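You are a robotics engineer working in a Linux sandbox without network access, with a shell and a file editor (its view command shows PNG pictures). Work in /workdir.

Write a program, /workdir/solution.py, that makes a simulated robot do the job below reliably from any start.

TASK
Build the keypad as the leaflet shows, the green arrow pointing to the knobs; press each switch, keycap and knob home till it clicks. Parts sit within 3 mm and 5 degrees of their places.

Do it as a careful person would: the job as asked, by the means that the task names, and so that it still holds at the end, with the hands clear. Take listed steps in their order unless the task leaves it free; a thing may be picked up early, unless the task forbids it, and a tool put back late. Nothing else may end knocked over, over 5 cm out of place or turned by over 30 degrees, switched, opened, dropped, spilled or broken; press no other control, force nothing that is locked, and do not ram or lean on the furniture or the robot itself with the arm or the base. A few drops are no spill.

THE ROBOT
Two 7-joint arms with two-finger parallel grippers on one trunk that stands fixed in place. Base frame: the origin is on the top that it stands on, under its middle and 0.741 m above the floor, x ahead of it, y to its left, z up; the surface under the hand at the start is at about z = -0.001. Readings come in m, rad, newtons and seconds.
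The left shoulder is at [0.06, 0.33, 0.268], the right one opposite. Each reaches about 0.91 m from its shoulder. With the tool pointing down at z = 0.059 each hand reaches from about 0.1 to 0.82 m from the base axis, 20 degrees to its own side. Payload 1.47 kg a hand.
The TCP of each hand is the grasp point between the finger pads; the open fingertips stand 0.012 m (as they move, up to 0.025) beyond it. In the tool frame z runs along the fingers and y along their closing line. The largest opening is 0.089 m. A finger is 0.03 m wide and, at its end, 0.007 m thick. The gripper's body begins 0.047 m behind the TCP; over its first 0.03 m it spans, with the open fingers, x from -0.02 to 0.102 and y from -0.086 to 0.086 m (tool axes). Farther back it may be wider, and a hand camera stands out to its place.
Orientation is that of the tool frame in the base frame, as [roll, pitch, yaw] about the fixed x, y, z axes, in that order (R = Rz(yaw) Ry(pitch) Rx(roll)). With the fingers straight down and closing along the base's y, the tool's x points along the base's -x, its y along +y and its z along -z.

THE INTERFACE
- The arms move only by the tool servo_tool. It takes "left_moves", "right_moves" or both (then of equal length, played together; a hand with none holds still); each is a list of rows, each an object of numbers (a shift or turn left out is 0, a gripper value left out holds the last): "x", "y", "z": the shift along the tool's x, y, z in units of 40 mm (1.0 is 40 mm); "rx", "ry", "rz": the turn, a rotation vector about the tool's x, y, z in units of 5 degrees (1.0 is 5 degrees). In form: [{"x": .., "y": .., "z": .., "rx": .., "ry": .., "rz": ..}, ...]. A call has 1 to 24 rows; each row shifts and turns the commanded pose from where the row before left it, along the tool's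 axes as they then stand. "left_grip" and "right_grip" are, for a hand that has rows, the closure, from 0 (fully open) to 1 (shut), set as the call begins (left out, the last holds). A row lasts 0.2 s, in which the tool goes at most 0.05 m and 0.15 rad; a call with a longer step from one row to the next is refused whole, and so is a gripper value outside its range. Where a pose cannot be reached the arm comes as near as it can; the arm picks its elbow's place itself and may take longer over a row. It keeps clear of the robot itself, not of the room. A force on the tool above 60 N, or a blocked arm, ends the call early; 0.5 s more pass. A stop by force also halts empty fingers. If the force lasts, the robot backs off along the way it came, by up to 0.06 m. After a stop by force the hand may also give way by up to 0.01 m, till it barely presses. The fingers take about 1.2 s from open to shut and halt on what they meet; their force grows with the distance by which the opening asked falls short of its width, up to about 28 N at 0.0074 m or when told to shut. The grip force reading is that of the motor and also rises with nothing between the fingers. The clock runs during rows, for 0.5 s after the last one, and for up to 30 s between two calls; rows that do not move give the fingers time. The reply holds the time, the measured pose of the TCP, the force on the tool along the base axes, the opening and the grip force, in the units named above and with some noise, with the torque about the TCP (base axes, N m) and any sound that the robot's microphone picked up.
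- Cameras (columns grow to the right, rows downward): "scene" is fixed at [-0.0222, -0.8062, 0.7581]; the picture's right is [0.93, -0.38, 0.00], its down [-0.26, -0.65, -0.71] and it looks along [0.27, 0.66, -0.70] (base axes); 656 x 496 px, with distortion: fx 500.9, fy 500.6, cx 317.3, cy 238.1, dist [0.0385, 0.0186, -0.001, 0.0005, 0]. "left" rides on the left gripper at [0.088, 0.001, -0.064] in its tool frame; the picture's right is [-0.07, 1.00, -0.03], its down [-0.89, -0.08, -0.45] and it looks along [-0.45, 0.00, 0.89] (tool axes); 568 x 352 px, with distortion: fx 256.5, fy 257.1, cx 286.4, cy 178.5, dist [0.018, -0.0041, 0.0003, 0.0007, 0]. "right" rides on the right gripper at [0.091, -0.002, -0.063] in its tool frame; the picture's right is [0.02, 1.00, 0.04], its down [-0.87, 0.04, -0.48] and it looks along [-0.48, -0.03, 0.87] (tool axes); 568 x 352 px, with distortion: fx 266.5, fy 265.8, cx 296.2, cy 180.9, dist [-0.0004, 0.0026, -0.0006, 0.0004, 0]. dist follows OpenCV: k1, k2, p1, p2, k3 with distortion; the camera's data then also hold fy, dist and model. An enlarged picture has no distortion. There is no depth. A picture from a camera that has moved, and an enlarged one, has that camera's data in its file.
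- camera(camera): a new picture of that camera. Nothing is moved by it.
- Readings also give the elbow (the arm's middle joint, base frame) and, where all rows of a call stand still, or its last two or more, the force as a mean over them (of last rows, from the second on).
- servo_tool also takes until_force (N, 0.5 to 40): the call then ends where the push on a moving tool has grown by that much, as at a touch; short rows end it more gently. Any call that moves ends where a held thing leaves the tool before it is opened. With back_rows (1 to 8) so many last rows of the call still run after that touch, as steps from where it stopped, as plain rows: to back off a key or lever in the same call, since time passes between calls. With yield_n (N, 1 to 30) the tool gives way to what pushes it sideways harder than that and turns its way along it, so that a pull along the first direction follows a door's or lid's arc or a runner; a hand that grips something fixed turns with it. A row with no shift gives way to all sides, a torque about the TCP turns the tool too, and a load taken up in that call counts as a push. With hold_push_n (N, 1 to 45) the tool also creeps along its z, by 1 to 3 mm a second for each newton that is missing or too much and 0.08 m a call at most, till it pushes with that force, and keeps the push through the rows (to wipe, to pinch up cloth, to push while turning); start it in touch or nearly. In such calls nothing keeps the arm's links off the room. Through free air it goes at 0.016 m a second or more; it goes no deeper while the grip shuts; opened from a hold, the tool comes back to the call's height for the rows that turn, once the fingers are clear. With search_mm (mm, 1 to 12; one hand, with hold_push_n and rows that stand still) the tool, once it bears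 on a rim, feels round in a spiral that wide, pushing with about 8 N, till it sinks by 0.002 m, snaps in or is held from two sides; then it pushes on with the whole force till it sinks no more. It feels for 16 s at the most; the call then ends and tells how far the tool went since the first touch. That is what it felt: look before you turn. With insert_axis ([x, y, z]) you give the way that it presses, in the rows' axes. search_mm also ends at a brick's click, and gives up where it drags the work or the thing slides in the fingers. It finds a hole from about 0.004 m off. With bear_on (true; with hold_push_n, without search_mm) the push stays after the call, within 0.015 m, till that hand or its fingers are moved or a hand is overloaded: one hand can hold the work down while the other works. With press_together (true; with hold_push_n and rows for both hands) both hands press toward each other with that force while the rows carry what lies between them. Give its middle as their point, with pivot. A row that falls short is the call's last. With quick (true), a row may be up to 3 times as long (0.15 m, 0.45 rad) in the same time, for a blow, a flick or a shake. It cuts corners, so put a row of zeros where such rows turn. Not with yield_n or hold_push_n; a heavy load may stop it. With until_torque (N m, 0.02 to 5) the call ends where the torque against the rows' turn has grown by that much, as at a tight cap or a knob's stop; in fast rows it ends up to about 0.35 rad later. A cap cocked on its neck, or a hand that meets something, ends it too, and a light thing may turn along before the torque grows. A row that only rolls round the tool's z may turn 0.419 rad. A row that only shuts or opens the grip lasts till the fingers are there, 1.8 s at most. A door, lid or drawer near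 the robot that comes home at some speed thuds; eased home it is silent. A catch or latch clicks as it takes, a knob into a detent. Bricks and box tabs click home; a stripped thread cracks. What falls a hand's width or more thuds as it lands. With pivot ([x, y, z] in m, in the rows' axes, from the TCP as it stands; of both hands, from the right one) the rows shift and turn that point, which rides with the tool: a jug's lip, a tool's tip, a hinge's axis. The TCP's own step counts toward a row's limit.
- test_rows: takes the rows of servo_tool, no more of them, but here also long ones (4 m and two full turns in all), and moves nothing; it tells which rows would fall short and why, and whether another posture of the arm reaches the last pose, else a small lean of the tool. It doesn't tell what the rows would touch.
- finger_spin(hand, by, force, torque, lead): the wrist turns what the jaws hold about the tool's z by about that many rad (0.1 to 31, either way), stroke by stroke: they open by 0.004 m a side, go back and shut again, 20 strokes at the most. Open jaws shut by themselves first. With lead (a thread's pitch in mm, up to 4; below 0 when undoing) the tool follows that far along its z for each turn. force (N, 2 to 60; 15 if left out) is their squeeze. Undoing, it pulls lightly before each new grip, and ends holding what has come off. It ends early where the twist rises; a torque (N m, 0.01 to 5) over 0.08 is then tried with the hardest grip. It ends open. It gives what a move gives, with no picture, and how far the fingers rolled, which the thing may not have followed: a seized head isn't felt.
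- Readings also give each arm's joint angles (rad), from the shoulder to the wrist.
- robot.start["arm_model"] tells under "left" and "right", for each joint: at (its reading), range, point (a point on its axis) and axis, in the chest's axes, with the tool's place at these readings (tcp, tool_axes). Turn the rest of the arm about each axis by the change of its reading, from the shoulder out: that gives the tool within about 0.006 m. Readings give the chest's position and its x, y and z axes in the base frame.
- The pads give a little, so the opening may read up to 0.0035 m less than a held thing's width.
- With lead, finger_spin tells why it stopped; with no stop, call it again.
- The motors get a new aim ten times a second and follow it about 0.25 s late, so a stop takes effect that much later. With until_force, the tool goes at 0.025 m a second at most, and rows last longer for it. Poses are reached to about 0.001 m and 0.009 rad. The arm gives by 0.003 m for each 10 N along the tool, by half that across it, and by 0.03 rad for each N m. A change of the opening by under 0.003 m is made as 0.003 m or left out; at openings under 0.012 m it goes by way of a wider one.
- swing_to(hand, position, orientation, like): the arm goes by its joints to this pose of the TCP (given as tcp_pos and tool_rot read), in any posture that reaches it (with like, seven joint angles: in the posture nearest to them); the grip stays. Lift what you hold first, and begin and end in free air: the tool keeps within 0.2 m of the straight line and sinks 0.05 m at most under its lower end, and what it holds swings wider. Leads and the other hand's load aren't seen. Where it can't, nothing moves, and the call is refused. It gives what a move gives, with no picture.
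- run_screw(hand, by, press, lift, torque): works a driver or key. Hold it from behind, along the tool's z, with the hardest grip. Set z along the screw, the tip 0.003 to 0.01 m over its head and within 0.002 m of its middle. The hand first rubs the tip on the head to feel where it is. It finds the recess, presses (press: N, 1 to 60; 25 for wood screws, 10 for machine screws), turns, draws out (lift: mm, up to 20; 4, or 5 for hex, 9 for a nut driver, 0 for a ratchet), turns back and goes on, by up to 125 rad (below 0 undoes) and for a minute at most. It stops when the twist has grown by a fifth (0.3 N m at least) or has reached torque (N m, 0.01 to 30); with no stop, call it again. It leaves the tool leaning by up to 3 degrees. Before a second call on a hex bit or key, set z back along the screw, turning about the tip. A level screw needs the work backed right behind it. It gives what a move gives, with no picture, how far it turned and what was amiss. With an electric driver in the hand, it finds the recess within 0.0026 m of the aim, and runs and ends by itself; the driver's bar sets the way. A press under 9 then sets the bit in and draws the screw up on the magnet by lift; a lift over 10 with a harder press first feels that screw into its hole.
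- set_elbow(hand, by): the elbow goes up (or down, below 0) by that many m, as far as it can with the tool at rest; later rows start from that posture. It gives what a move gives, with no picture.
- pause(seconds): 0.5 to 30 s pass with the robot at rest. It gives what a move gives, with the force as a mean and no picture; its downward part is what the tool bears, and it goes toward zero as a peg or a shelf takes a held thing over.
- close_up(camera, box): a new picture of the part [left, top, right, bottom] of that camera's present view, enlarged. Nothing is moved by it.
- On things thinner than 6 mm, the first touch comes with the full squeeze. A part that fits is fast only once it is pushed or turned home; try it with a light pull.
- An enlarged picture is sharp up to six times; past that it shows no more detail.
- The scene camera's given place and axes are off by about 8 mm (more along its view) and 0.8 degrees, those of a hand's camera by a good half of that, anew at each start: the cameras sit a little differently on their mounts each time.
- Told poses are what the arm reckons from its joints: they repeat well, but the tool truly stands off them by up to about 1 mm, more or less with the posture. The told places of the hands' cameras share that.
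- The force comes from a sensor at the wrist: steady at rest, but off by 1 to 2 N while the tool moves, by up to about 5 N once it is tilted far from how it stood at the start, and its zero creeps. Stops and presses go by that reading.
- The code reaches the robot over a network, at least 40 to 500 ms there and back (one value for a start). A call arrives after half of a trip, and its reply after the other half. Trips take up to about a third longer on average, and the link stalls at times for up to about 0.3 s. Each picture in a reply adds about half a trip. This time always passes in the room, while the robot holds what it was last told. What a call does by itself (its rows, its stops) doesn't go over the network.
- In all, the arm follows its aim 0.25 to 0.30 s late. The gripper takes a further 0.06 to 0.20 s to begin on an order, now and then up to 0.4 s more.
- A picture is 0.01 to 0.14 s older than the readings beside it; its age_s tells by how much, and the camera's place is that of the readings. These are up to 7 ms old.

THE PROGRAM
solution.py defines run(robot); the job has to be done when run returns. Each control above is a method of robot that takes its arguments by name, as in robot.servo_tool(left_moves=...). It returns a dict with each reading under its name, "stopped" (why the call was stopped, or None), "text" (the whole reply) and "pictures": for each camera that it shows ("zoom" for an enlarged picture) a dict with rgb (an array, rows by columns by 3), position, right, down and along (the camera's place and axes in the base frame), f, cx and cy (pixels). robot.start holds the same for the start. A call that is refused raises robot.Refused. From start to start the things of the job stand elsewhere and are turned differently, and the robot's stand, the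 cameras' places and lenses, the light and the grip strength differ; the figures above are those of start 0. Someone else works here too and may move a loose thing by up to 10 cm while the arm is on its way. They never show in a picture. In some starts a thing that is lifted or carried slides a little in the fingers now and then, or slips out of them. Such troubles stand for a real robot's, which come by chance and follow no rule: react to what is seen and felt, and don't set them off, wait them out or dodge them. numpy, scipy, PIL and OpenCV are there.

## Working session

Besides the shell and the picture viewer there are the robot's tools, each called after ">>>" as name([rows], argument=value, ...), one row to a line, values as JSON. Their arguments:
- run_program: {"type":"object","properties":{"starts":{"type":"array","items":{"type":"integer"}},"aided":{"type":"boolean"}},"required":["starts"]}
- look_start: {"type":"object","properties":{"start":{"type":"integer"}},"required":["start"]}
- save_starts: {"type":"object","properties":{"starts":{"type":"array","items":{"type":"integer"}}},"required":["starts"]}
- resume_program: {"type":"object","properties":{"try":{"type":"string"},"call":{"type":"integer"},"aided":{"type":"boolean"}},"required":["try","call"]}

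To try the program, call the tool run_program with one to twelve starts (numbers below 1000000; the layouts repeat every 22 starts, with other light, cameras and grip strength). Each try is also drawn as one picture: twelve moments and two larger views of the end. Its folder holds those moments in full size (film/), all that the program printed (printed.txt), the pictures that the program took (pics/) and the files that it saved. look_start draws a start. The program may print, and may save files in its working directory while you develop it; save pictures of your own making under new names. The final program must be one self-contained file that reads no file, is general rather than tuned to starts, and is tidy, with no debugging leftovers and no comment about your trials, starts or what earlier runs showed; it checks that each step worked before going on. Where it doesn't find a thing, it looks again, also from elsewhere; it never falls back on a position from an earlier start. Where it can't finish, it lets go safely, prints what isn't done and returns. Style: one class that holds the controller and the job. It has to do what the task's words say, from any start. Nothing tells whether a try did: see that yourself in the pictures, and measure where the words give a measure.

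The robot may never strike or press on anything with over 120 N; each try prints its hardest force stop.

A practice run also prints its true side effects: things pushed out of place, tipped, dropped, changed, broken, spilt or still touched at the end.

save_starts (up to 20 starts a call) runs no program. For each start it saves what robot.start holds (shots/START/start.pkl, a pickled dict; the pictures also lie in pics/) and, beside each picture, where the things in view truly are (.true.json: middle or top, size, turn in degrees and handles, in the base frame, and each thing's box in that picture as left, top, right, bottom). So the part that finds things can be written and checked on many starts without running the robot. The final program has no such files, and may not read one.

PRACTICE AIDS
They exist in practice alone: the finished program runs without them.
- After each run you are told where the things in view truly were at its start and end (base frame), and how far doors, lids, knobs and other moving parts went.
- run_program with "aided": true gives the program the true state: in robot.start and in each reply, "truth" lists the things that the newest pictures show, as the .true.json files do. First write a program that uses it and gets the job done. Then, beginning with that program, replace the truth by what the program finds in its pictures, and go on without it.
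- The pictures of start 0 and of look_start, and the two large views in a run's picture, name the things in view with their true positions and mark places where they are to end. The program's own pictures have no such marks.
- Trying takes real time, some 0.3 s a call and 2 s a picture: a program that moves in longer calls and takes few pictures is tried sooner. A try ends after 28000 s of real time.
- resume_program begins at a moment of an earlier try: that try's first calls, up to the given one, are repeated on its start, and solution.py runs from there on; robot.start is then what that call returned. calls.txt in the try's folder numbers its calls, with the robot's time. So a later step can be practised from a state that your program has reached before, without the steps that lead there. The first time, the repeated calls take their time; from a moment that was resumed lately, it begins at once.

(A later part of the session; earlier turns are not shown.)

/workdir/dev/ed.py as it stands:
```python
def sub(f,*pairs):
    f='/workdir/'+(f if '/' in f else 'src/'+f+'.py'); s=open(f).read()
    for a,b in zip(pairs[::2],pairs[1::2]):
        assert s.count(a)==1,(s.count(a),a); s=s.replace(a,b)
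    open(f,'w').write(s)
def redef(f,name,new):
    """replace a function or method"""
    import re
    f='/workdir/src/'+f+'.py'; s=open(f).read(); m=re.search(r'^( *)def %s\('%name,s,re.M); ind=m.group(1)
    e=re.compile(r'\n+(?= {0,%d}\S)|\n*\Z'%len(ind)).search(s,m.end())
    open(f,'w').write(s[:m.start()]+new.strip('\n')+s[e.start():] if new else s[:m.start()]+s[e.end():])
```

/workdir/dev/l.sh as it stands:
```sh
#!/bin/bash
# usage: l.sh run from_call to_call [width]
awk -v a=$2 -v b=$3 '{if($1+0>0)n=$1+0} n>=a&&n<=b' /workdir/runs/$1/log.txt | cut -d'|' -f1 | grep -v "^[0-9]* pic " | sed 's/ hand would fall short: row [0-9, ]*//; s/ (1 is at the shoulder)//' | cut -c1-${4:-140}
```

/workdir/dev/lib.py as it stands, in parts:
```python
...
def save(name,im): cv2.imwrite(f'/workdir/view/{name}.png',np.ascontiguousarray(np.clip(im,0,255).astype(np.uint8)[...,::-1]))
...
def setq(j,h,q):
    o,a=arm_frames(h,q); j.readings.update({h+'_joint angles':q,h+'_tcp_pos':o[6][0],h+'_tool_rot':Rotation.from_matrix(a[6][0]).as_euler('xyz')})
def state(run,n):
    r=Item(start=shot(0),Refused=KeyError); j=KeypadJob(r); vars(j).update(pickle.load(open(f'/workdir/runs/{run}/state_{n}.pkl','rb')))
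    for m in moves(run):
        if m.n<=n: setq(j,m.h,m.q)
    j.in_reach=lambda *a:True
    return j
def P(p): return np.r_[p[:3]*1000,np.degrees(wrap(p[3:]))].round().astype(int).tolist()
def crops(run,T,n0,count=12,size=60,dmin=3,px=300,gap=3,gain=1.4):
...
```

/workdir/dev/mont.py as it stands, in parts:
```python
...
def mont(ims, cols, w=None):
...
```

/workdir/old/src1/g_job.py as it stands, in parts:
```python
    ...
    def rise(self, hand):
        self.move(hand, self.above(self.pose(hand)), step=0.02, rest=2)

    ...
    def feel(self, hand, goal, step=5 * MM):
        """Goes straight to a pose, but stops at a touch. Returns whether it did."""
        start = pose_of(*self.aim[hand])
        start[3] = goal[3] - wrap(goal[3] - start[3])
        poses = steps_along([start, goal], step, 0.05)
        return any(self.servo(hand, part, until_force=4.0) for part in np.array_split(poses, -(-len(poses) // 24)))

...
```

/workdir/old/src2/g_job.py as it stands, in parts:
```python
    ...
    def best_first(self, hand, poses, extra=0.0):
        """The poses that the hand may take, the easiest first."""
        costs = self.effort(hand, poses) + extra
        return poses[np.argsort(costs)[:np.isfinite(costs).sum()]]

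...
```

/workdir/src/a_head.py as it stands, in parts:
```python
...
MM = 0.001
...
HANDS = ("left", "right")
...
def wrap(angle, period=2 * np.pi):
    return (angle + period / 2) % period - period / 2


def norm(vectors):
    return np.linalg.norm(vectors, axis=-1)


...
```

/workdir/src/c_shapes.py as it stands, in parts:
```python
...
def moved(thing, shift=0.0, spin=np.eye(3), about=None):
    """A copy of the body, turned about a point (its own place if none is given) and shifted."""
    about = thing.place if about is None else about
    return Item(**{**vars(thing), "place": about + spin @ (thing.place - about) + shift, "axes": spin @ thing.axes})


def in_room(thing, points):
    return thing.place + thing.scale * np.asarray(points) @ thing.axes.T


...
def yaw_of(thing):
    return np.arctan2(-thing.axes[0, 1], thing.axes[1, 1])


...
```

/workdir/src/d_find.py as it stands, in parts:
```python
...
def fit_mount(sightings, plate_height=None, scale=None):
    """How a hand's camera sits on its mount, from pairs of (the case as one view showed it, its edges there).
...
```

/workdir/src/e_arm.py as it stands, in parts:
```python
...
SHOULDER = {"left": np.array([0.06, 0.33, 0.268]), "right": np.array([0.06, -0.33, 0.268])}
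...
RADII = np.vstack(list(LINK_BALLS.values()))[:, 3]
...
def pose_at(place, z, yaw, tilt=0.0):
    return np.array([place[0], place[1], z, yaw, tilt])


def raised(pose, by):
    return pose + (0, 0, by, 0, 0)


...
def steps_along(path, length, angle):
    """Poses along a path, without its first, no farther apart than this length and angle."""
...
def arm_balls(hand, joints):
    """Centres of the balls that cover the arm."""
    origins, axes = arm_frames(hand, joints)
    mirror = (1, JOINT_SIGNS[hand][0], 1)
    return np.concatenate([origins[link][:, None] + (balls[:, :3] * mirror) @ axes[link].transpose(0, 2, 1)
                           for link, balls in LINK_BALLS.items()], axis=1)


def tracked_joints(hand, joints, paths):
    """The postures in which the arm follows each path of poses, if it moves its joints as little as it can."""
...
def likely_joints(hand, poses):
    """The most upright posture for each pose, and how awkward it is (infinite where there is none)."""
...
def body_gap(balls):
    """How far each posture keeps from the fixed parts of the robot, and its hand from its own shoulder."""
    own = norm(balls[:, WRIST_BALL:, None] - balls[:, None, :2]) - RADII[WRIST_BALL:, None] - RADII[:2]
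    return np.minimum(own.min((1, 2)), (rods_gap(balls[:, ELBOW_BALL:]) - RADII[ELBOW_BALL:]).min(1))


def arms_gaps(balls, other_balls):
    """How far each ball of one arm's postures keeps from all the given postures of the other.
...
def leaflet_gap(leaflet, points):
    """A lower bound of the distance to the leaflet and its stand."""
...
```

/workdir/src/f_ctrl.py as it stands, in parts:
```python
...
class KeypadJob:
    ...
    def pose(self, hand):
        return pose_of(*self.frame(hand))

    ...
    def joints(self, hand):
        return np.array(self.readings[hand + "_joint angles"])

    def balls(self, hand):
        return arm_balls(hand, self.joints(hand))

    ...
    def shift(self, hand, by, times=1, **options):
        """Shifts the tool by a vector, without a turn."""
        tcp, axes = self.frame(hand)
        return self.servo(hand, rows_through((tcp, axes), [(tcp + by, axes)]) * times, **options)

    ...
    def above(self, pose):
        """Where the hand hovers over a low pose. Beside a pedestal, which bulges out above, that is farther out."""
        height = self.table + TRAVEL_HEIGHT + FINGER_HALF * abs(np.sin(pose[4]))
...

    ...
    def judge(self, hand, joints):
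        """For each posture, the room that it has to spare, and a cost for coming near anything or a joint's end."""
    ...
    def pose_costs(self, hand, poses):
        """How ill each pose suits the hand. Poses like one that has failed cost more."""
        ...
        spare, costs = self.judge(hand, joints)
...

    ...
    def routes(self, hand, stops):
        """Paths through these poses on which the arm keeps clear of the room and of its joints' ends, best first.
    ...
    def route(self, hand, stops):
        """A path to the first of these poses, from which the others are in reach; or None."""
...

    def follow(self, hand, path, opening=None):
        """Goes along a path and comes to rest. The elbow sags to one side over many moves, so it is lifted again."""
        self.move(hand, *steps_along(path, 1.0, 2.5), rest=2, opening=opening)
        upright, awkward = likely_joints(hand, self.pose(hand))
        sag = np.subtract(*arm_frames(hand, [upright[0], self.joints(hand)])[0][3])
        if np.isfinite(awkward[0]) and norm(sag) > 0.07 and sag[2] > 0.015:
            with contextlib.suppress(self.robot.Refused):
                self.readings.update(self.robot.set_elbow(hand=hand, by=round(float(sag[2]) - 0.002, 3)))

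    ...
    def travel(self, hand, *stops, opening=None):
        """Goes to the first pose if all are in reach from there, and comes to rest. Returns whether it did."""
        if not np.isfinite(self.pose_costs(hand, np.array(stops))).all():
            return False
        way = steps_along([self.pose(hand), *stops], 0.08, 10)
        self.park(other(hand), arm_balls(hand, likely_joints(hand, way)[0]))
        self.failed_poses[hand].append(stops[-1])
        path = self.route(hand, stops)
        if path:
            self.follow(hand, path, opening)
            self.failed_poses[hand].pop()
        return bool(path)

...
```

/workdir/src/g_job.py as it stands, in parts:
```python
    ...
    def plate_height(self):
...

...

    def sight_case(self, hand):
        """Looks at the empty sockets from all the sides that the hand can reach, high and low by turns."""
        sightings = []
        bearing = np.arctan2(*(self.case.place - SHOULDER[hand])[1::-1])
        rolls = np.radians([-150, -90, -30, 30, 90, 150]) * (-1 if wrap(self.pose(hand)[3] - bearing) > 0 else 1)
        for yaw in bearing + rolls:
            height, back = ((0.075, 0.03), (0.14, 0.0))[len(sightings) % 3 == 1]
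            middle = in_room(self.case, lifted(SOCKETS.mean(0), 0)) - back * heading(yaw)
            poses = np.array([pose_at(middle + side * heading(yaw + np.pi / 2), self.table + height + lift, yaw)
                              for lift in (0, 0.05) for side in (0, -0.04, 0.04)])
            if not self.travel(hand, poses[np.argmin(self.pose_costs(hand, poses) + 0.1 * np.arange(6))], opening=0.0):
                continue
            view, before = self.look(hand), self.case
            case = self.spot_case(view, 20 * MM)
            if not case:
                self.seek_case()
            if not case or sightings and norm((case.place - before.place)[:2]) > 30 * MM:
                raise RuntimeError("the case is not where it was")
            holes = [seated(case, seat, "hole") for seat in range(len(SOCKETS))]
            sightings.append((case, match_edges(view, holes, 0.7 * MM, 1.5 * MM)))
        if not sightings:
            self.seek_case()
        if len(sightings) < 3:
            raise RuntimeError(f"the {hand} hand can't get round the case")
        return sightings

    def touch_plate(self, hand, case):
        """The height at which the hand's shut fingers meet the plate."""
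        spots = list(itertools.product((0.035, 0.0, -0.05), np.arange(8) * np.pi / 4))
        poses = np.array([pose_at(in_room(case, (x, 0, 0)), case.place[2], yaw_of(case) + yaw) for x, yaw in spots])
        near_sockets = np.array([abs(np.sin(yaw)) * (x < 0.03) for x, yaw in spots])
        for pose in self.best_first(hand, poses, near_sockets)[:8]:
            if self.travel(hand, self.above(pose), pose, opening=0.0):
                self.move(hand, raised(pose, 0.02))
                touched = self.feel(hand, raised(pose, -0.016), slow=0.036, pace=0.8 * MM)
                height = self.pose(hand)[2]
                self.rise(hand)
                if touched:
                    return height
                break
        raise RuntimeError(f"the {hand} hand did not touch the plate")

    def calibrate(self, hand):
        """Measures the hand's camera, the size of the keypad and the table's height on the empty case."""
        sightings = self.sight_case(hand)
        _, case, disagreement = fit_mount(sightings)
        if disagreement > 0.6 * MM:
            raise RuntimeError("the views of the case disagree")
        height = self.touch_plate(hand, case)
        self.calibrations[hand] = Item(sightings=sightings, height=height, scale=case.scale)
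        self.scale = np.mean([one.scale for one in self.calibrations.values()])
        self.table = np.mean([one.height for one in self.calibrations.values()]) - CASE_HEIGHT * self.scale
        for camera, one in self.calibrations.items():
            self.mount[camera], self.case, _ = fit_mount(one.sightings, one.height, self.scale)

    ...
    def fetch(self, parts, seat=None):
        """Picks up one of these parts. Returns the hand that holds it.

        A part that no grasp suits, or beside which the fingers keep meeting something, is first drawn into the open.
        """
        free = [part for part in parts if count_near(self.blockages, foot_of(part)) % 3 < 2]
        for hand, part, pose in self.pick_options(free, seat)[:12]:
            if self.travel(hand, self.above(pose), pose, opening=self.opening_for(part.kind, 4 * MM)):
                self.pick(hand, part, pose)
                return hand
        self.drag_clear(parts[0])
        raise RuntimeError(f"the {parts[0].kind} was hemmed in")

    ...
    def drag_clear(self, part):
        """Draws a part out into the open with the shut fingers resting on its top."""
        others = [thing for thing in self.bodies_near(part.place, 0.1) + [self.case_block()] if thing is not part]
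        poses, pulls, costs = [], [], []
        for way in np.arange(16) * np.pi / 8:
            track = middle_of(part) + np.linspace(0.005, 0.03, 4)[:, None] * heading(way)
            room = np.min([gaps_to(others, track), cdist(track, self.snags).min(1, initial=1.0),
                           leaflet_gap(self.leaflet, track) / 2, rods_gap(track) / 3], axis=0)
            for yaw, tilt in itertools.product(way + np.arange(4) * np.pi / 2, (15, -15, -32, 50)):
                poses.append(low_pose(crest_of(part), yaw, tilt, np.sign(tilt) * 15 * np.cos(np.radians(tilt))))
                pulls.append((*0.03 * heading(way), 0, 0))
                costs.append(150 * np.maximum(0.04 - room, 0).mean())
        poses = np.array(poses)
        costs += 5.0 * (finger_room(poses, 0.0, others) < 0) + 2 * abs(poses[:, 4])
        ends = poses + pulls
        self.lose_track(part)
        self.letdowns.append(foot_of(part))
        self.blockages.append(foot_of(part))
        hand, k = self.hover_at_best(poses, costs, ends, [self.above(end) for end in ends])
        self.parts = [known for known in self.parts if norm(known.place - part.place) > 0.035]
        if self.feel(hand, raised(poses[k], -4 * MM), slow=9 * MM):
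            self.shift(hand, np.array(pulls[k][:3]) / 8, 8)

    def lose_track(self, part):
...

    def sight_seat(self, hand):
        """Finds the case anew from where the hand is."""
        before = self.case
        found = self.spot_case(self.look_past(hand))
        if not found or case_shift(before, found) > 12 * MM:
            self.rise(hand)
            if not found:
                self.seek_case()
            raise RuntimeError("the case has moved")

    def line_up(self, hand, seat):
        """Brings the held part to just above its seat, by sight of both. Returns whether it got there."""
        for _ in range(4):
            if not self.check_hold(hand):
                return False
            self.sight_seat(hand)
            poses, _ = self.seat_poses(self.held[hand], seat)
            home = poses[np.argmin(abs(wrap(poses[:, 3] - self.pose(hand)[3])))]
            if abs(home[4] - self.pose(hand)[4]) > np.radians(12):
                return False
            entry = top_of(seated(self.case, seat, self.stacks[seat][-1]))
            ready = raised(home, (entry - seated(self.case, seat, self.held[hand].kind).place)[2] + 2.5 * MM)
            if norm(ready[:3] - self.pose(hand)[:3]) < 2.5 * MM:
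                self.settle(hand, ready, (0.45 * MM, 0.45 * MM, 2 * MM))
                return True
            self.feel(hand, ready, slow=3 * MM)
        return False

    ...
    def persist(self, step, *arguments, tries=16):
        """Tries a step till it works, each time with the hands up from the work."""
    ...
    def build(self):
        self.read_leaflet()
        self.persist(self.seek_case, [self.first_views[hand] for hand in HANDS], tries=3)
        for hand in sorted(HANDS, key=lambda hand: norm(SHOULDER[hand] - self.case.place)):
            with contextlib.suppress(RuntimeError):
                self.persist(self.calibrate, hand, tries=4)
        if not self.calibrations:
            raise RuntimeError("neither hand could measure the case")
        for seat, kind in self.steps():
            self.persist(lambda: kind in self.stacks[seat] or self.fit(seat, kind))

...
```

```bash
cd /workdir && dev/l.sh 026_start315 269 312 300 | grep -v "find_part" | grep -v "travel FAILED" | head -20; dev/l.sh 026_start315 269 340 300 | grep "travel FAILED" | sort | uniq -c | head -30; grep -n "STEP\|pick/feel" runs/024_start29/log.txt | grep -B1 " 3[67].\.[0-9] " | cut -c1-200; grep "^24[0-9] travel/park\|^30[0-9] .* l t" runs/026_start315/log.txt | cut -c1-200
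```

```text
269 let_go/rise r t412 [115.5 17.8 73.4 114.6 -24.8] F 0.0 0.2 -0.6 g19.2 
STEP 6 switch n 269 cpu 83
271 travel/park r t416 [320.8 -328.9 96.6 120.2 -0.2] F 0.0 0.3 -0.5 g19.2 
DRAG switch [138.0 369.7 -5.2] yaw 31.0
SETBACK drag_clear a part is out of reach
STEP 6 switch n 271 cpu 84
SEEK {'switch': 1}
  # seek_parts PARTS missing {'switch': 1}
SEEK {'switch': 1}
  # seek_parts PARTS missing {'switch': 1}
SEEK {'switch': 1}
304 survey/travel r t478 [191.8 104.7 125.4 36.3 10.7] F 0.0 0.1 -0.5 g0.0 
305 survey/travel r t481 [209.8 175.3 194.4 -38.2 0.0] F 0.2 0.3 -0.4 g0.0 
  # seek_parts PARTS missing {}
309 travel/park r t487 [59.6 -70.7 164.9 -29.9 -0.3] F 0.1 0.3 -0.7 g0.0 
DRAG switch [137.0 370.0 -5.2] yaw 31.0
SETBACK drag_clear a part is out of reach
STEP 6 switch n 309 cpu 138
SEEK {'switch': 1}
      1   # travel FAILED left 131.8 366.9 10.7 31.0 -30.0
      1   # travel FAILED left 131.9 366.9 10.7 30.7 -30.0
      1   # travel FAILED left 132.9 366.6 10.7 31.0 -30.0
      1   # travel FAILED left 136.1 369.4 7.9 31.0 -30.0
      1   # travel FAILED left 136.2 369.4 7.9 30.7 -30.0
      1   # travel FAILED left 137.2 369.2 7.9 31.0 -30.0
      1   # travel FAILED left 139.6 371.5 5.5 31.0 -30.0
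      1   # travel FAILED left 139.7 371.5 5.5 30.7 -30.0
      1   # travel FAILED left 140.6 371.2 5.5 31.0 -30.0
      1   # travel FAILED left 223.2 499.9 194.8 7.4 0.0
      1   # travel FAILED left 223.5 497.9 194.8 -12.6 0.0
      1   # travel FAILED left 237.9 493.8 194.8 29.9 0.0
      1   # travel FAILED left 241.4 455.1 194.8 46.0 0.0
      1   # travel FAILED left 242.2 453.5 194.8 98.5 0.0
      1   # travel FAILED left 254.0 471.0 194.8 -11.9 0.0
      1   # travel FAILED left 259.2 446.5 194.8 -85.7 0.0
      1   # travel FAILED left 266.0 438.5 194.8 34.0 0.0
      1   # travel FAILED left 273.6 427.1 194.8 50.6 0.0
      1   # travel FAILED left 274.7 487.7 194.8 -2.9 0.0
      1   # travel FAILED left 277.2 380.4 194.8 131.0 0.0
      1   # travel FAILED left 278.7 509.5 194.8 6.0 0.0
      1   # travel FAILED left 279.0 439.9 194.8 -3.6 0.0
      1   # travel FAILED left 280.0 506.8 194.8 -24.3 0.0
      1   # travel FAILED left 284.5 445.2 194.8 64.0 0.0
      1   # travel FAILED left 286.8 521.9 194.8 -47.0 0.0
      1   # travel FAILED left 287.3 390.2 194.8 20.8 0.0
      1   # travel FAILED left 303.9 378.8 194.8 -59.6 0.0
      1   # travel FAILED left 315.3 380.4 194.8 48.2 0.0
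      1   # travel FAILED left 315.6 417.7 194.8 48.0 0.0
      1   # travel FAILED left 315.6 449.2 194.8 -48.0 0.0
351:STEP 6 switch n 271 cpu 62
358:275 pick/feel l t380 [141.4 370.0 6.6 30.8 -30.0] F -0.3 -0.8 0.4 g22.5 | q [-0.257, -0.353, -0.3, 3.067, -0.112, 0.942, 0.113]
249 travel/park l t383 [357.2 32.6 324.3 14.8 0.1] F 0.6 0.0 0.6 g0.0 | q [1.025, -0.199, -0.209, 1.902, -0.044, 1.436, 1.082]
```

```bash
cd /workdir && cat > /tmp/a.py <<'E'
exec(open('/workdir/dev/lib.py').read())
j=state('026_start315',271)
h='left'; print(P(j.pose(h)),j.judge(h,j.joints(h)[None]), arms_gaps(j.balls(h),j.balls('right')).min())
def parts(q):
    b=arm_balls(h,q); n,o=j.walls
    return np.c_[(leaflet_gap(j.leaflet,b)-RADII).min(1),((o-b@n.T).min(2)-RADII).min(1),body_gap(b)]*1000
print(parts(j.joints(h)[None]), j.leaflet.origin,np.degrees(yaw_of(j.leaflet)))
for goal in ([.1406,.3712,.0055,.54,-.523],[.287,.39,.195,.36,0]):
    goal=np.array(goal); stops=[j.above(goal),goal] if goal[2]<.1 else [goal]
    print(len(j.routes(h,stops)))
    ps=np.linspace(j.pose(h),stops[0],12); q=tracked_joints(h,j.joints(h),ps[None])[0]; print(np.c_[parts(q).round(),q.round(2)])
E
python /tmp/a.py
```

```text
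[357, 32, 324, 15, 0] (array([0.09]), array([0.])) 0.2277748537151096
[[168.85   93.242 172.753]] [ 0.444 -0.069  0.   ] -76.85924505043944
0
[[169.    93.   173.     1.02  -0.2   -0.21   1.9   -0.04   1.43   1.08]
 [157.    63.   173.     1.    -0.3   -0.24   2.05  -0.03   1.4    1.06]
 [144.    32.   173.     0.98  -0.4   -0.27   2.19  -0.02   1.38   1.04]
 [134.     2.   173.     0.94  -0.49  -0.31   2.32  -0.02   1.37   1.01]
 [134.   -25.   173.     0.9   -0.57  -0.36   2.43  -0.03   1.36   0.98]
 [145.   -50.   153.     0.85  -0.65  -0.41   2.54  -0.06   1.36   0.94]
 [165.   -70.   131.     0.79  -0.72  -0.48   2.63  -0.1    1.37   0.89]
 [192.   -85.   114.     0.72  -0.77  -0.56   2.7   -0.15   1.38   0.82]
 [213.   -93.    92.     0.64  -0.79  -0.65   2.75  -0.22   1.39   0.75]
 [234.   -93.    75.     0.56  -0.78  -0.77   2.78  -0.29   1.38   0.66]
 [259.   -86.    65.     0.5   -0.72  -0.89   2.79  -0.37   1.37   0.57]
 [288.   -74.    65.     0.48  -0.63  -1.04   2.77  -0.44   1.33   0.46]]
0
[[ 169.     93.    173.      1.02   -0.2    -0.21    1.9    -0.04    1.43    1.08]
 [ 162.     65.    173.      1.01   -0.3    -0.22    2.03   -0.07    1.41    1.07]
 [ 155.     35.    173.      0.98   -0.39   -0.24    2.14   -0.09    1.39    1.05]
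 [ 148.      7.    173.      0.96   -0.49   -0.26    2.24   -0.12    1.38    1.03]
 [ 146.    -20.    173.      0.92   -0.58   -0.28    2.33   -0.16    1.37    1.01]
 [ 152.    -46.    173.      0.89   -0.67   -0.31    2.41   -0.2     1.37    0.98]
 [ 164.    -69.    172.      0.84   -0.75   -0.35    2.49   -0.24    1.38    0.95]
 [ 181.    -89.    158.      0.79   -0.84   -0.38    2.55   -0.29    1.39    0.9 ]
 [ 202.   -106.    147.      0.74   -0.92   -0.43    2.61   -0.34    1.41    0.86]
 [ 226.   -119.    137.      0.68   -0.99   -0.48    2.66   -0.4     1.43    0.8 ]
 [ 243.   -127.    131.      0.62   -1.05   -0.54    2.69   -0.47    1.44    0.74]
 [ 264.   -131.    128.      0.55   -1.09   -0.61    2.72   -0.54    1.45    0.67]]
```

View /workdir/runs/026_start315/film.png

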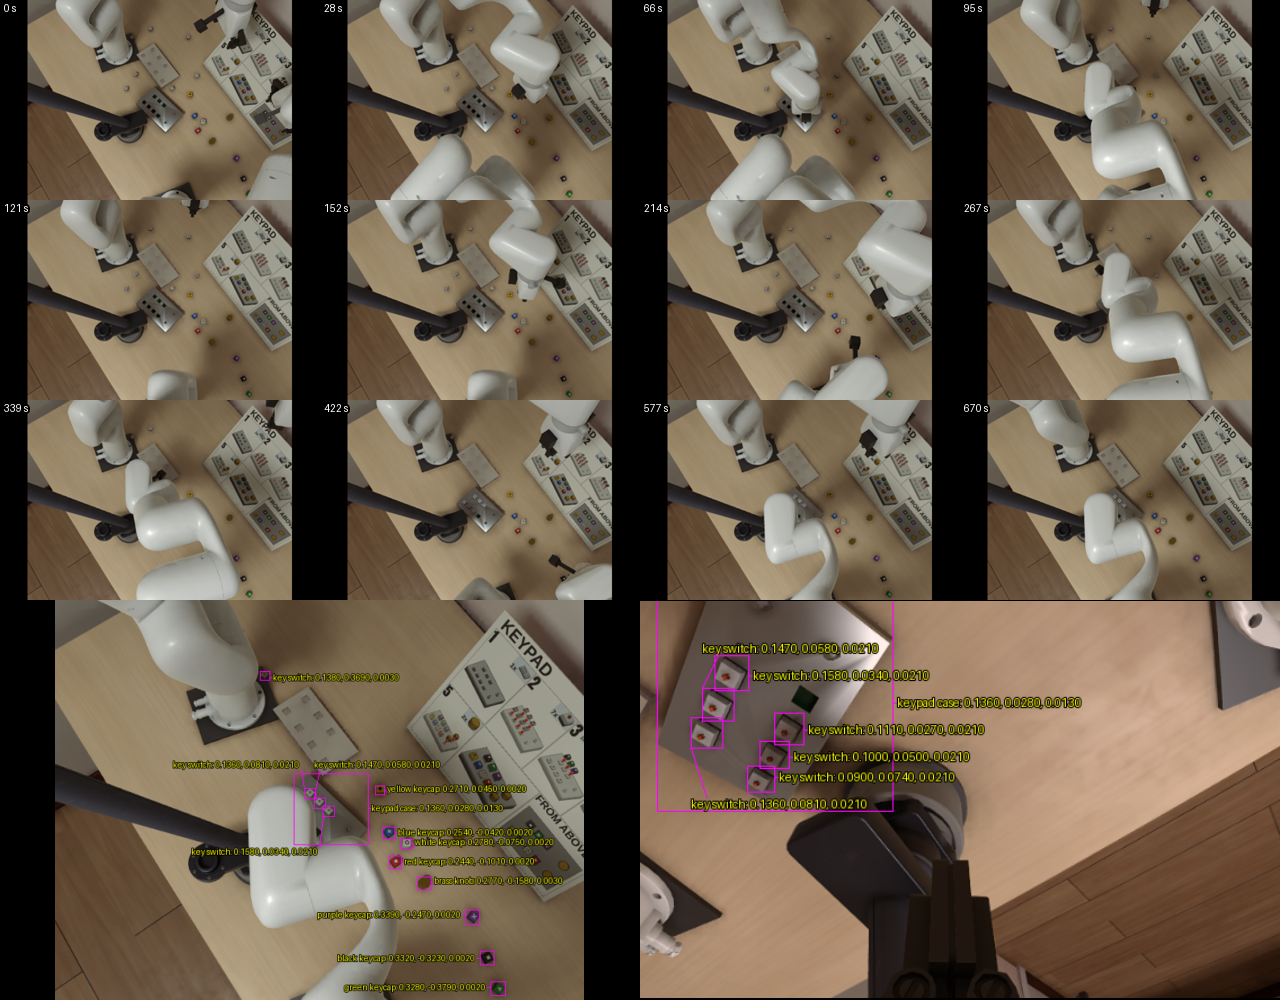

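```bash
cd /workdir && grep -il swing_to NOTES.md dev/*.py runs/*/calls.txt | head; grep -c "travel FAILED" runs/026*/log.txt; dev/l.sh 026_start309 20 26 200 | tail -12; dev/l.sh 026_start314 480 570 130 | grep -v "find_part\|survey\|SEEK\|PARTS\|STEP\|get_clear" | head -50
```

```text
NOTES.md
dev/stick.py
runs/007_start13/calls.txt
runs/008_start13/calls.txt
runs/013_start13/calls.txt
runs/026_start308/log.txt:7
runs/026_start309/log.txt:5
runs/026_start310/log.txt:0
runs/026_start311/log.txt:0
runs/026_start312/log.txt:1
runs/026_start313/log.txt:0
runs/026_start314/log.txt:0
runs/026_start315/log.txt:97
runs/026_start316/log.txt:0
runs/026_start317/log.txt:2
runs/026_start318/log.txt:4
runs/026_start319/log.txt:0
20 sight_case/travel l t50 [215.2 205.9 120.7 41.5 -0.3] F -0.1 0.1 -0.1 g0.0 ELBOW 0.038 [-0.1908, 0.3312, 0.4279] [-0.151, 0.4121, 0.461] 
  # fit_case plate [213.8 227.0 12.8] yaw -106.8 like 0.96 seen 9
23 sight_case/travel l t54 [261.3 227.0 119.7 101.2 0.3] F 0.1 0.1 0.0 g0.0 
  # fit_case plate [218.1 230.2 12.7] yaw -106.7 like 0.95 seen 9
  # fit_mount [-3.2 -4.4 -3.3 -4.0 -0.9 -0.4] plate [212.9 231.8 7.8] yaw -106.8 s 0.9830 dis 0.06 n 4
SETBACK calibrate the left hand did not touch the plate
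CAL left
26 sight_case/travel l t57 [269.7 244.0 119.6 117.8 -0.3] F 0.1 0.0 0.2 g0.0 
482 travel/park l t694 [422.9 540.7 326.8 90.4 -0.1] F 1.1 -0.1 0.3 g0.0 
484 fetch/travel r t699 [309.6 230.8 69.2 79.6 -0.1] F 0.2 -0.3 0.3 g26.0 
486 pick/feel r t703 [309.0 230.1 10.2 80.2 -0.2] F 0.3 -0.5 0.9 g26.0 TOUCH 
SETBACK fit the red could not be taken where it was seen
492 fetch/travel r t710 [298.3 233.3 70.9 170.3 0.3] F 0.4 -0.1 0.0 g26.0 
494 pick/feel r t715 [298.2 232.4 10.1 170.2 0.1] F 0.4 0.2 0.5 g26.0 TOUCH 
SETBACK fit the red could not be taken where it was seen
DRAG red [308.7 230.7 -1.4] yaw 80.3
500 hover_at_best/travel r t721 [321.0 236.5 74.8 -157.4 -15.2] F 0.5 0.0 0.1 g0.0 
501 drag_clear/feel r t725 [322.8 235.8 16.0 -157.6 -14.7] F 0.3 0.0 1.0 g0.0 TOUCH 
502 drag_clear/shift r t727 [295.1 224.3 16.4 -157.5 -14.7] F 0.6 -0.1 0.3 g0.0 
SETBACK fit the red was hemmed in
508 fetch/travel r t734 [237.6 87.9 71.6 87.8 -5.2] F 0.2 0.2 0.4 g26.0 
509 fetch/travel r t738 [301.7 228.4 70.7 -7.9 0.1] F 0.6 -0.1 0.0 g26.0 
511 pick/feel r t742 [300.8 229.1 9.9 -9.5 0.0] F 1.1 0.3 1.2 g26.0 TOUCH 
SETBACK fit the red could not be taken where it was seen
517 travel/park r t749 [190.2 -104.5 99.0 -0.1 -0.5] F 0.4 0.1 -0.1 g26.0 
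519 fetch/travel l t752 [300.9 228.9 70.7 80.6 0.2] F 0.6 0.1 -0.6 g26.0 
521 pick/feel l t757 [302.4 228.5 10.5 80.5 0.1] F 0.5 0.3 0.5 g26.0 TOUCH 
SETBACK fit the red could not be taken where it was seen
DRAG red [301.8 228.4 -1.4] yaw 80.1
527 hover_at_best/travel l t762 [296.3 242.0 75.4 112.2 15.2] F 0.7 0.4 0.1 g0.0 
528 drag_clear/feel l t766 [296.2 242.1 16.3 112.7 15.0] F 0.1 0.5 0.3 g0.0 TOUCH 
529 drag_clear/shift l t769 [268.4 230.8 16.3 112.7 15.0] F 0.9 0.3 -0.3 g0.0 
SETBACK fit the red was hemmed in
535 fetch/travel l t776 [387.6 -41.4 226.6 -1.0 9.0] F 0.7 0.3 -0.4 g26.0 
536 fetch/travel l t780 [299.2 226.3 70.5 -99.5 0.2] F 0.4 0.1 0.1 g26.0 
538 pick/feel l t784 [299.9 226.3 10.5 -99.5 0.1] F 0.3 0.2 0.6 g26.0 TOUCH 
SETBACK fit the red could not be taken where it was seen
DRAG red [299.8 226.1 -1.4] yaw 80.8
544 hover_at_best/travel l t789 [294.2 239.3 74.2 -67.7 -15.4] F 0.6 0.6 0.0 g0.0 
545 drag_clear/feel l t793 [293.9 239.0 16.3 -67.3 -14.9] F 0.3 0.4 1.0 g0.0 TOUCH 
546 drag_clear/shift l t796 [266.7 228.0 16.0 -67.3 -15.0] F 0.5 0.2 -0.3 g0.0 
SETBACK fit the red was hemmed in
DRAG red [296.5 224.2 -1.4] yaw 1.8
552 hover_at_best/travel l t801 [290.8 237.3 74.6 -67.8 -14.9] F 0.4 0.4 -0.2 g0.0 
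553 drag_clear/feel l t805 [290.8 237.1 16.6 -67.3 -15.4] F 0.2 0.4 0.8 g0.0 TOUCH 
554 drag_clear/shift l t807 [264.1 226.5 16.1 -67.3 -15.4] F 0.4 0.7 -0.2 g0.0 
SETBACK fit the red was hemmed in
560 travel/park l t814 [225.0 616.2 98.6 -60.1 -0.2] F 0.5 0.3 -0.1 g0.0 
561 travel/park l t815 [225.3 616.2 98.3 -60.1 -0.2] F 0.5 0.4 0.3 g0.0 ELBOW 0.02 [-0.0559, 0.356, 0.5412] [-0.0139, 0.3291, 0.55
563 fetch/travel r t819 [297.4 221.6 70.2 -91.4 0.0] F 0.2 -0.3 0.2 g26.0 
565 pick/feel r t824 [297.9 222.0 0.1 -91.4 0.0] F 0.3 0.0 0.5 g26.0 
566 pick/set_opening r t825 [298.0 222.0 0.3 -91.4 0.0] F 0.4 -0.1 0.8 g17.6 
567 pick/rise r t827 [297.6 221.7 70.5 -91.4 0.1] F 0.6 0.0 0.5 g17.6 
569 insert/travel r t829 [317.6 99.6 70.2 -91.6 -0.1] F 0.3 0.2 0.3 g17.6 
  # find_held red d[-1.6 -0.1 0.7] r[-0.3 0.8 0.1] like 0.96
```

```bash
cd /workdir && cat > /tmp/a.py <<'E'
exec(open('/workdir/dev/lib.py').read())
save('a',mont(crops('026_start314',np.array([.305,.229,.005]),480,10,80,2.5,240,3),5))
E
python /tmp/a.py
```

```text
(no output)
```

View /workdir/view/a.png

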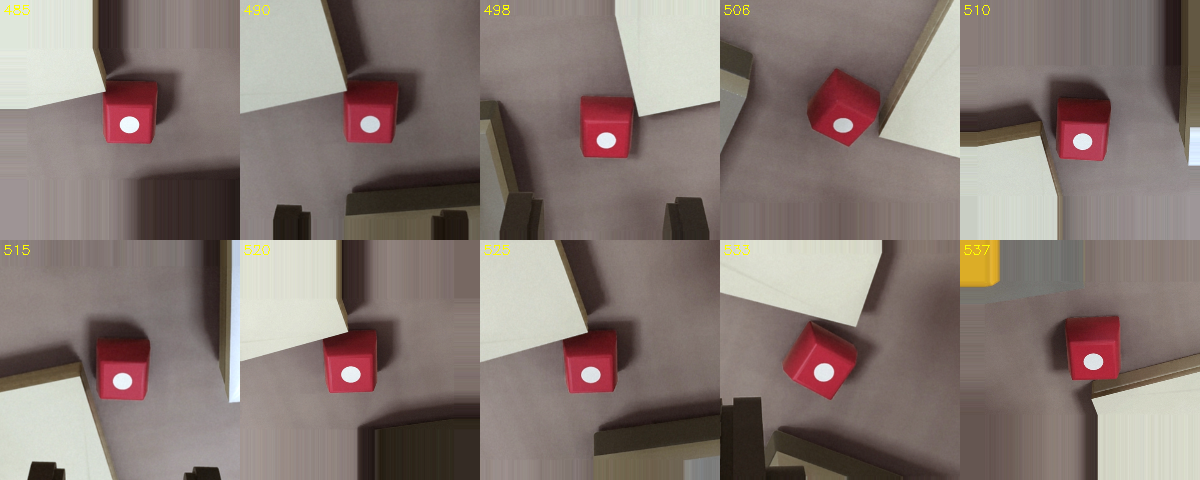

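```bash
cd /workdir && cat dev/t_sim.py dev/t_plan.py; grep -h ELBOW runs/026*/log.txt | sed 's/.*ELBOW//' | shuf -n 12 --random-source=solution.py | cut -c1-200; dev/l.sh 026_start316 440 512 150 | grep -v "travel\|survey\|fit_case" | head -34
```

```text
# offline: plan all travels with a fake min-norm arm
__name__='x'; exec(open('dev/t_plan.py').read())
from multiprocessing import Pool
def setq(j,h,q):
    o,a=arm_frames(h,q); j.readings.update({h+'_joint angles':q,h+'_tcp_pos':o[6][0],h+'_tool_rot':Rotation.from_matrix(a[6][0]).as_euler('xyz')})
def one(i):
    j=job(i); st=Counter(); t0=time.process_time()
    def move(h,*path,**k):
        s=j.pose(h); s[3]=path[0][3]-wrap(path[0][3]-s[3]); S=steps_along([s,*path],.045,.14); st['rows']+=len(S); setq(j,h,tracked_joints(h,j.joints(h),S[None])[0,-1])
    def elbow(hand,by): st['elbow']+=1; setq(j,hand,likely_joints(hand,j.pose(hand))[0][0]); return {}
    j.move=move; j.in_reach=lambda *a:True; j.robot.set_elbow=elbow; j.robot.Refused=KeyError; out=[]
    for seat,kind in j.steps():
        if not j.candidates(kind): j.stacks[seat].append(kind); continue
        for n,(h,part,p) in enumerate(j.pick_options(j.candidates(kind),seat)[:12]):
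            if j.travel(h,j.above(p),p): break
        else: out.append('NONE:'+kind+str(j.candidates(kind)[0].place[:2])); j.stacks[seat].append(kind); continue
        held=j.gripped(part,*next(zip(*tool_frames(p)))); ps,cr=j.seat_poses(held,seat); j.parts=[q for q in j.parts if q is not part]
        ok=any(j.travel(h,j.above(q),q) for q in j.best_first(h,ps,cr)[:3])
        out.append(h[0]+('t%d'%np.degrees(p[4]) if p[4] else '')+'!'*n+'' if ok else h[0]+'HANDOVER'); j.stacks[seat].append(kind)
    return i,' '.join(out),dict(st),'%.0fs'%(time.process_time()-t0)
for i in map(int,sys.argv[1:]): print(*one(i),flush=True)
exec(open('dev/lib.py').read())
class R: pass
def kind_of(n): return 'switch' if 'switch' in n else 'knob' if 'knob' in n else n.split()[0] if 'keycap' in n else None
def job(i):
    r=R(); r.start=shot(i); j=KeypadJob(r); T=truth(i)
    j.leaflet=locate_leaflet(sorted(filter(None,map(find_panel,j.first_views.values())),key=lambda p:p.misfit)); j.walls=likely_walls(j.leaflet,np.vstack([j.balls(h) for h in HANDS]))
    j.calibrations=dict.fromkeys(HANDS); j.colours=list(COLOURS)
    c=[t for t in T if 'case' in t['name']]
    if not c: return None
    c=c[0]; j.table=c['centre'][2]-.018; j.case=body('plate',lifted(c['centre'],j.plate_height()),turn('z',np.radians(c['turn_deg'] if 'turn_deg' in c else c['yaw'])),.96)
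    j.parts=[body(kind_of(t['name']),lifted(t['centre'],j.table),turn('z',np.radians(t.get('turn_deg',t.get('yaw')))),.96) for t in T if kind_of(t['name'])]
    return j
if __name__=='__main__':
  for i in range(22):
    j=job(i)
    if not j: print(i,'no case'); continue
    out=[]; t0=time.time()
    for seat,kind in j.steps():
        o=j.pick_options(j.candidates(kind),seat)
        if not o: out.append('-' if not any(p.kind==kind for p in j.parts) else 'NONE')
        else:
            h,part,p=o[0]; held=j.gripped(part,*next(zip(*tool_frames(p)))); ps,cr=j.seat_poses(held,seat); c=(j.pose_costs(h,ps)+cr).min(); g=j.pose_costs(h,p[None])[0]
            out.append(h[0]+('t%d'%np.degrees(p[4]) if p[4] else '')+('(%.1f,%.1f)'%(g,c) if max(g,c)>.6 else '')); j.parts=[q for q in j.parts if q is not part]
        j.stacks[seat].append(kind)
    print(i,j.case.place[:2],' '.join(out),'%.1fs'%(time.time()-t0))
 0.024 [0.211, 0.211, 0.4961] [0.1569, 0.1969, 0.516] | q [0.761, 0.429, 0.593, 1.997, 0.161, 0.77, -1.632]
 0.017 [0.232, 0.1241, 0.397] [0.209, 0.1141, 0.4079] | q [0.894, 0.915, 0.374, 1.222, -0.424, 0.724, 0.222]
 0.053 [-0.058, -0.464, 0.5062] [0.037, -0.4008, 0.5559] | q [0.476, -0.192, -1.511, 2.372, -0.271, 0.803, -1.894]
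 0.025 [-0.063, 0.3652, 0.5369] [-0.014, 0.3328, 0.5561] | q [-0.405, -0.37, -0.66, 2.676, -0.316, 0.792, 0.241]
 0.082 [-0.0011, -0.5281, 0.4809] [0.0429, -0.3919, 0.5591] | q [0.541, -0.253, -1.011, 2.278, -0.26, 1.014, -1.881]
 0.139 [0.1389, -0.5799, 0.409] [0.1191, -0.428, 0.5431] | q [1.684, -0.283, -2.033, 1.492, -0.25, 1.52, -1.923]
 0.023 [0.0009, 0.4571, 0.5309] [-0.01, 0.4, 0.5489] | q [0.543, -0.489, -0.466, 2.471, -0.236, 1.124, 0.456]
 0.015 [-0.051, -0.3751, 0.5399] [-0.0361, -0.351, 0.549] | q [-0.079, -0.473, -0.576, 2.847, -0.379, 0.74, -1.14]
 0.019 [0.2069, -0.157, 0.46] [0.176, -0.1479, 0.473] | q [0.894, 0.649, 0.463, 1.621, -0.333, 0.944, 0.192]
 0.018 [-0.091, -0.529, 0.43] [-0.0331, -0.5511, 0.4451] | q [1.213, -1.11, 0.194, 2.861, 0.18, 1.388, 2.492]
 0.058 [-0.144, 0.3809, 0.4781] [-0.075, 0.29, 0.5301] | q [-0.433, -0.651, -0.396, 2.89, -0.307, 0.89, -1.861]
 0.022 [-0.101, -0.3738, 0.5138] [-0.076, -0.32, 0.5331] | q [-0.206, -0.637, -0.356, 2.894, -0.272, 0.873, 1.257]
  # find_part black [305.3 -199.5 -2.8] yaw 45.4 like 0.96
  # find_part black [310.5 -194.4 6.3] yaw -136.0 tip 101 like 0.71
  # find_part black [306.6 -198.4 9.8] yaw 45.2 tip 180 like 0.58
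444 pick/feel l t733 [306.5 -199.9 -1.8 45.2 0.0] F 0.1 0.0 -0.3 g24.8 
445 settle/shift l t734 [305.2 -200.0 -0.6 45.2 0.0] F -0.1 -0.3 -0.5 g24.8 
446 pick/set_opening l t736 [305.2 -199.7 -0.6 45.2 0.0] F -0.1 -0.2 -0.2 g16.8 
447 pick/rise l t738 [305.1 -199.0 69.1 45.2 0.0] F 0.0 -0.2 -0.7 g16.8 
  # find_held black d[1.2 -0.9 2.1] r[-1.2 -0.4 -0.4] like 0.68
452 line_up/feel l t745 [333.4 -43.0 36.7 72.3 0.0] F -0.1 -0.3 -0.8 g16.0 
  # find_held black d[0.2 0.0 0.2] r[-1.2 -0.8 -0.4] like 0.72
455 push_home/shift l t748 [333.3 -42.8 34.5 72.3 0.0] F -0.4 -0.1 -0.4 g16.0 TOUCH 
456 insert/push_home l t766 [333.6 -43.4 32.5 73.4 -0.3] F 6.6 -0.8 6.8 g16.0 went: [0.0, -0.0002, -0.0016] 
457 push_home/shift l t767 [332.0 -42.9 32.8 72.6 -0.3] F 5.0 -2.4 2.0 g16.0 
458 press/shift l t768 [332.1 -43.0 32.6 72.6 -0.3] F 3.9 -1.0 8.0 g16.0 
459 press/shift l t770 [332.1 -43.4 31.9 72.5 -0.4] F 2.7 0.3 14.0 g16.0 
460 press/shift l t772 [332.1 -43.4 31.9 72.5 -0.4] F 3.2 0.3 17.1 g16.0 
461 press/shift l t773 [332.1 -43.3 31.8 72.5 -0.6] F 2.4 -0.5 22.0 g16.0 
462 press/shift l t774 [332.2 -43.4 32.0 72.5 -0.3] F 1.4 1.1 13.3 g16.0 
  # push_home PRESS False l black t-0 0.2 -0.3 7.1 > -0.1 1.1 3.2 SEARCHED push5 NOCLICK > -0.6 0.7 2.4
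463 insert/draw_out l t776 [332.2 -43.0 32.4 72.6 -0.1] F 3.5 -1.9 4.3 g16.0 
  # find_held black d[-0.2 0.1 -0.1] r[-1.2 -0.2 -0.6] like 0.79
466 line_up/feel l t779 [330.6 -43.1 33.4 71.6 0.2] F 2.8 -0.3 -0.7 g16.0 
  # find_held black d[-0.1 -0.1 -0.0] r[-1.1 -1.0 -0.5] like 0.78
469 line_up/feel l t782 [328.7 -44.5 36.5 71.1 0.0] F 0.9 1.7 -1.5 g16.0 
  # find_held black d[-0.7 0.2 0.5] r[-1.1 -0.8 -0.5] like 0.72
472 settle/shift l t785 [331.1 -45.6 38.0 71.0 -0.1] F -0.1 -0.2 -0.8 g16.0 
473 settle/shift l t786 [330.9 -44.0 36.6 71.1 -0.1] F -0.1 -0.4 -0.6 g16.0 
474 settle/shift l t787 [330.8 -44.1 36.7 71.1 -0.1] F 0.0 -0.5 -0.4 g16.0 
475 push_home/shift l t789 [330.0 -44.7 34.4 71.1 -0.1] F 0.1 -0.3 -0.1 g16.0 TOUCH 
476 insert/push_home l t806 [330.3 -43.7 32.4 70.1 0.0] F 1.7 -0.6 6.7 g16.0 went: [0.0006, 0.001, -0.0019] 
477 push_home/shift l t808 [330.3 -43.4 32.5 71.1 0.0] F 1.9 -2.5 2.6 g16.0 
478 press/shift l t809 [330.3 -43.5 32.2 71.1 0.0] F 1.6 -0.4 8.5 g16.0 
479 press/shift l t811 [330.4 -43.7 32.0 71.1 -0.1] F 0.8 -0.2 12.6 g16.0 
480 press/shift l t812 [330.5 -43.8 32.0 71.0 -0.2] F 0.0 -0.7 17.0 g16.0 
```

```bash
cd /workdir && for f in runs/02[346]*/log.txt; do [ $f != runs/026_start315/log.txt ] && grep -B1 "travel FAILED" $f | awk '/travel FAILED/{print (p ~ / test /)?"sim":"model"} {p=$0}'; done | sort | uniq -c
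cat > /tmp/e.py <<'E'
exec(open('/workdir/dev/ed.py').read())
redef('g_job','touch_plate','''
    def touch_plate(self, hand):
        """The height at which the hand's shut fingers meet the plate, or else the one that the other hand has felt."""
        case = self.case
        spots = list(itertools.product((0.035, 0.0, -0.05), np.arange(8) * np.pi / 4))
        poses = np.array([pose_at(in_room(case, (x, 0, 0)), case.place[2], yaw_of(case) + yaw) for x, yaw in spots])
        near_sockets = np.array([abs(np.sin(yaw)) * (x < 0.03) for x, yaw in spots])
        for pose in self.best_first(hand, poses, near_sockets)[:8]:
            if self.travel(hand, self.above(pose), pose, opening=0.0):
                self.confirm_case(hand)
                self.move(hand, raised(pose, 0.02))
                if not self.feel(hand, raised(pose, -0.016), slow=0.036, pace=0.8 * MM):
                    raise RuntimeError(f"the {hand} hand did not touch the plate")
                height = self.pose(hand)[2]
                self.rise(hand)
                self.confirm_case(hand)
                return height
        if not self.calibrations:
            raise RuntimeError(f"the {hand} hand can't reach the plate")
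        return self.plate_height()
''')
sub('g_job','''        _, case, disagreement = fit_mount(sightings)
''','''        mount, case, disagreement = fit_mount(sightings)
''','''        height = self.touch_plate(hand, case)
''','''        self.mount[hand], self.case = mount, case
        height = self.touch_plate(hand)
''','''        for hand in sorted(HANDS, key=lambda hand: norm(SHOULDER[hand] - self.case.place)):
            with contextlib.suppress(RuntimeError):
                self.persist(self.calibrate, hand, tries=4)
''','''        for hand in sorted(HANDS, key=lambda hand: norm(SHOULDER[hand] - self.case.place)) * 4:
            if hand not in self.calibrations:
                with contextlib.suppress(RuntimeError, self.robot.Refused):
                    self.persist(self.calibrate, hand, tries=1)
''',
'''            self.shift(hand, np.array(pulls[k][:3]) / 8, 8)
''','''            pressing = raised(self.pose(hand), -1.5 * MM)
            self.move(hand, pressing, pressing + pulls[k], step=4 * MM)
''','% 3 < 2]','% 4 < 3]')
s=open('/workdir/src/g_job.py').read()
i=s.index('    def sight_seat'); k=s.index('    def line_up'); blk=s[i:k]; s=s[:i]+s[k:]
s=s.replace('    def sight_case',blk+'    def sight_case').replace('sight_seat','confirm_case').replace('"""Finds the case anew from where the hand is."""','"""Finds the case anew from where the hand is, and breaks off the step if it has moved."""')
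open('/workdir/src/g_job.py','w').write(s)
sub('f_ctrl','''        path = self.route(hand, stops)
        if path:
            self.follow(hand, path, opening)
''','''        path = self.route(hand, stops) or self.route_in_stages(hand, stops)
        if path:
            self.follow(hand, path, opening)
''','''    def follow(self''','''    def route_in_stages(self, hand, stops):
        """Where the elbow would swing too wide on every route, goes part of the way and plans anew, a few times."""
        for _ in range(4):
            start = self.pose(hand)
            stages = start + np.outer((0.75, 0.5, 0.35, 0.2), wrap(stops[0] - start))
            if len(self.routes(hand, stops[:1])) or not np.isfinite(self.pose_costs(hand, stages)).all():
                break
            path = next(filter(None, (self.route(hand, [stage]) for stage in stages)), None)
            if not path:
                break
            self.follow(hand, path)
            path = self.route(hand, stops)
            if path:
                return path
        return None

    def follow(self''')
E
python /tmp/e.py; cat > /tmp/a.py <<'E'
exec(open('/workdir/dev/lib.py').read())
for goal in ([.1406,.3712,.0055,.54,-.523],[.287,.39,.195,.36,0],[.223,.4999,.1948,.13,0]):
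    j=state('026_start315',271); h='left'
    def move(h,*path,**k):
        s=j.pose(h); s[3]=path[0][3]-wrap(path[0][3]-s[3]); S=steps_along([s,*path],.045,.14); setq(j,h,tracked_joints(h,j.joints(h),S[None])[0,-1]); print(' move',h,P(j.pose(h)),j.joints(h))
    def elbow(hand,by): print(' elbow',by); setq(j,hand,.75*likely_joints(hand,j.pose(hand))[0][0]+.25*j.joints(hand)); return {}
    j.move=move; j.robot.set_elbow=elbow
    goal=np.array(goal); stops=[j.above(goal),goal] if goal[2]<.1 else [goal]
    t=time.time(); print(j.travel(h,*stops),time.time()-t)
E
python /tmp/a.py
```

```text
    101 model
     59 sim
False 0.24858975410461426
False 0.2136242389678955
False 0.21246838569641113
```

```bash
cd /workdir && cat >> /tmp/a.py <<'E'
    s=j.pose(h); st=s+np.outer((1,.75,.5,.35,.2),wrap(stops[0]-s)); print(j.pose_costs(h,st),[len(j.routes(h,[x])) for x in st]); q=likely_joints(h,st)[0]; b=arm_balls(h,q); n,o=j.walls; print(np.c_[q,((o-b@n.T).min(2)-RADII).min(1),((o-b@n.T).min(2)-RADII).argmin(1),((o-b@n.T)-RADII[:,None]).min(1).argmin(1)])
print(np.c_[n,o-n@SHOULDER['left']])
E
python /tmp/a.py
```

```text
False 0.23856616020202637
[0.021 2.055   inf   inf 0.037] [0, 0, 0, 0, 49]
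[[-0.488 -0.344 -0.031  2.793  0.002  1.215  0.024  0.065  6.     8.   ]
 [ 0.046 -0.625 -0.141  2.768  0.074  1.355  0.386  0.003  5.     8.   ]
 [ 0.418 -0.616 -0.104  2.582  0.116  1.369  0.702 -0.017  5.     8.   ]
 [ 0.579 -0.523 -0.077  2.416  0.103  1.367  0.843  0.001  5.     8.   ]
 [ 0.694 -0.397 -0.048  2.218  0.068  1.38   0.949  0.036  5.     8.   ]]
False 0.19747495651245117
[2.5     inf   inf 1.854 0.   ] [0, 0, 0, 0, 50]
[[-0.258 -0.874  0.     2.752  0.     1.264  0.102  0.036  5.     8.   ]
 [ 0.12  -0.831  0.     2.64  -0.     1.332  0.454 -0.019  5.     8.   ]
 [ 0.427 -0.666  0.     2.459 -0.     1.348  0.735 -0.02   5.     8.   ]
 [ 0.565 -0.537  0.     2.32  -0.001  1.358  0.858  0.004  5.     8.   ]
 [ 0.675 -0.397  0.     2.159 -0.001  1.379  0.953  0.039  5.     8.   ]]
False 0.1907193660736084
[2.859 0.17    inf   inf 0.997] [0, 0, 0, 0, 44]
[[-0.806 -0.871 -0.     2.752 -0.     1.261 -0.676  0.029 17.     8.   ]
 [-0.263 -1.021 -0.     2.721  0.     1.441 -0.102  0.032  5.     8.   ]
 [ 0.272 -0.858  0.     2.562 -0.     1.437  0.465 -0.04   5.     8.   ]
 [ 0.493 -0.679  0.     2.412 -0.001  1.408  0.705 -0.025  5.     8.   ]
 [ 0.648 -0.479  0.     2.223 -0.001  1.397  0.88   0.018  5.     8.   ]]
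[[ 0.055 -0.998  0.     1.169]
 [ 0.227 -0.974  0.     1.225]
 [ 0.393 -0.92   0.     1.267]
 [ 0.998  0.055  0.     0.611]
 [ 0.974  0.227  0.     0.533]
 [ 0.92   0.393  0.     0.446]
 [-0.055  0.998  0.     0.281]
 [-0.227  0.974  0.     0.225]
 [-0.393  0.92   0.     0.183]]
```

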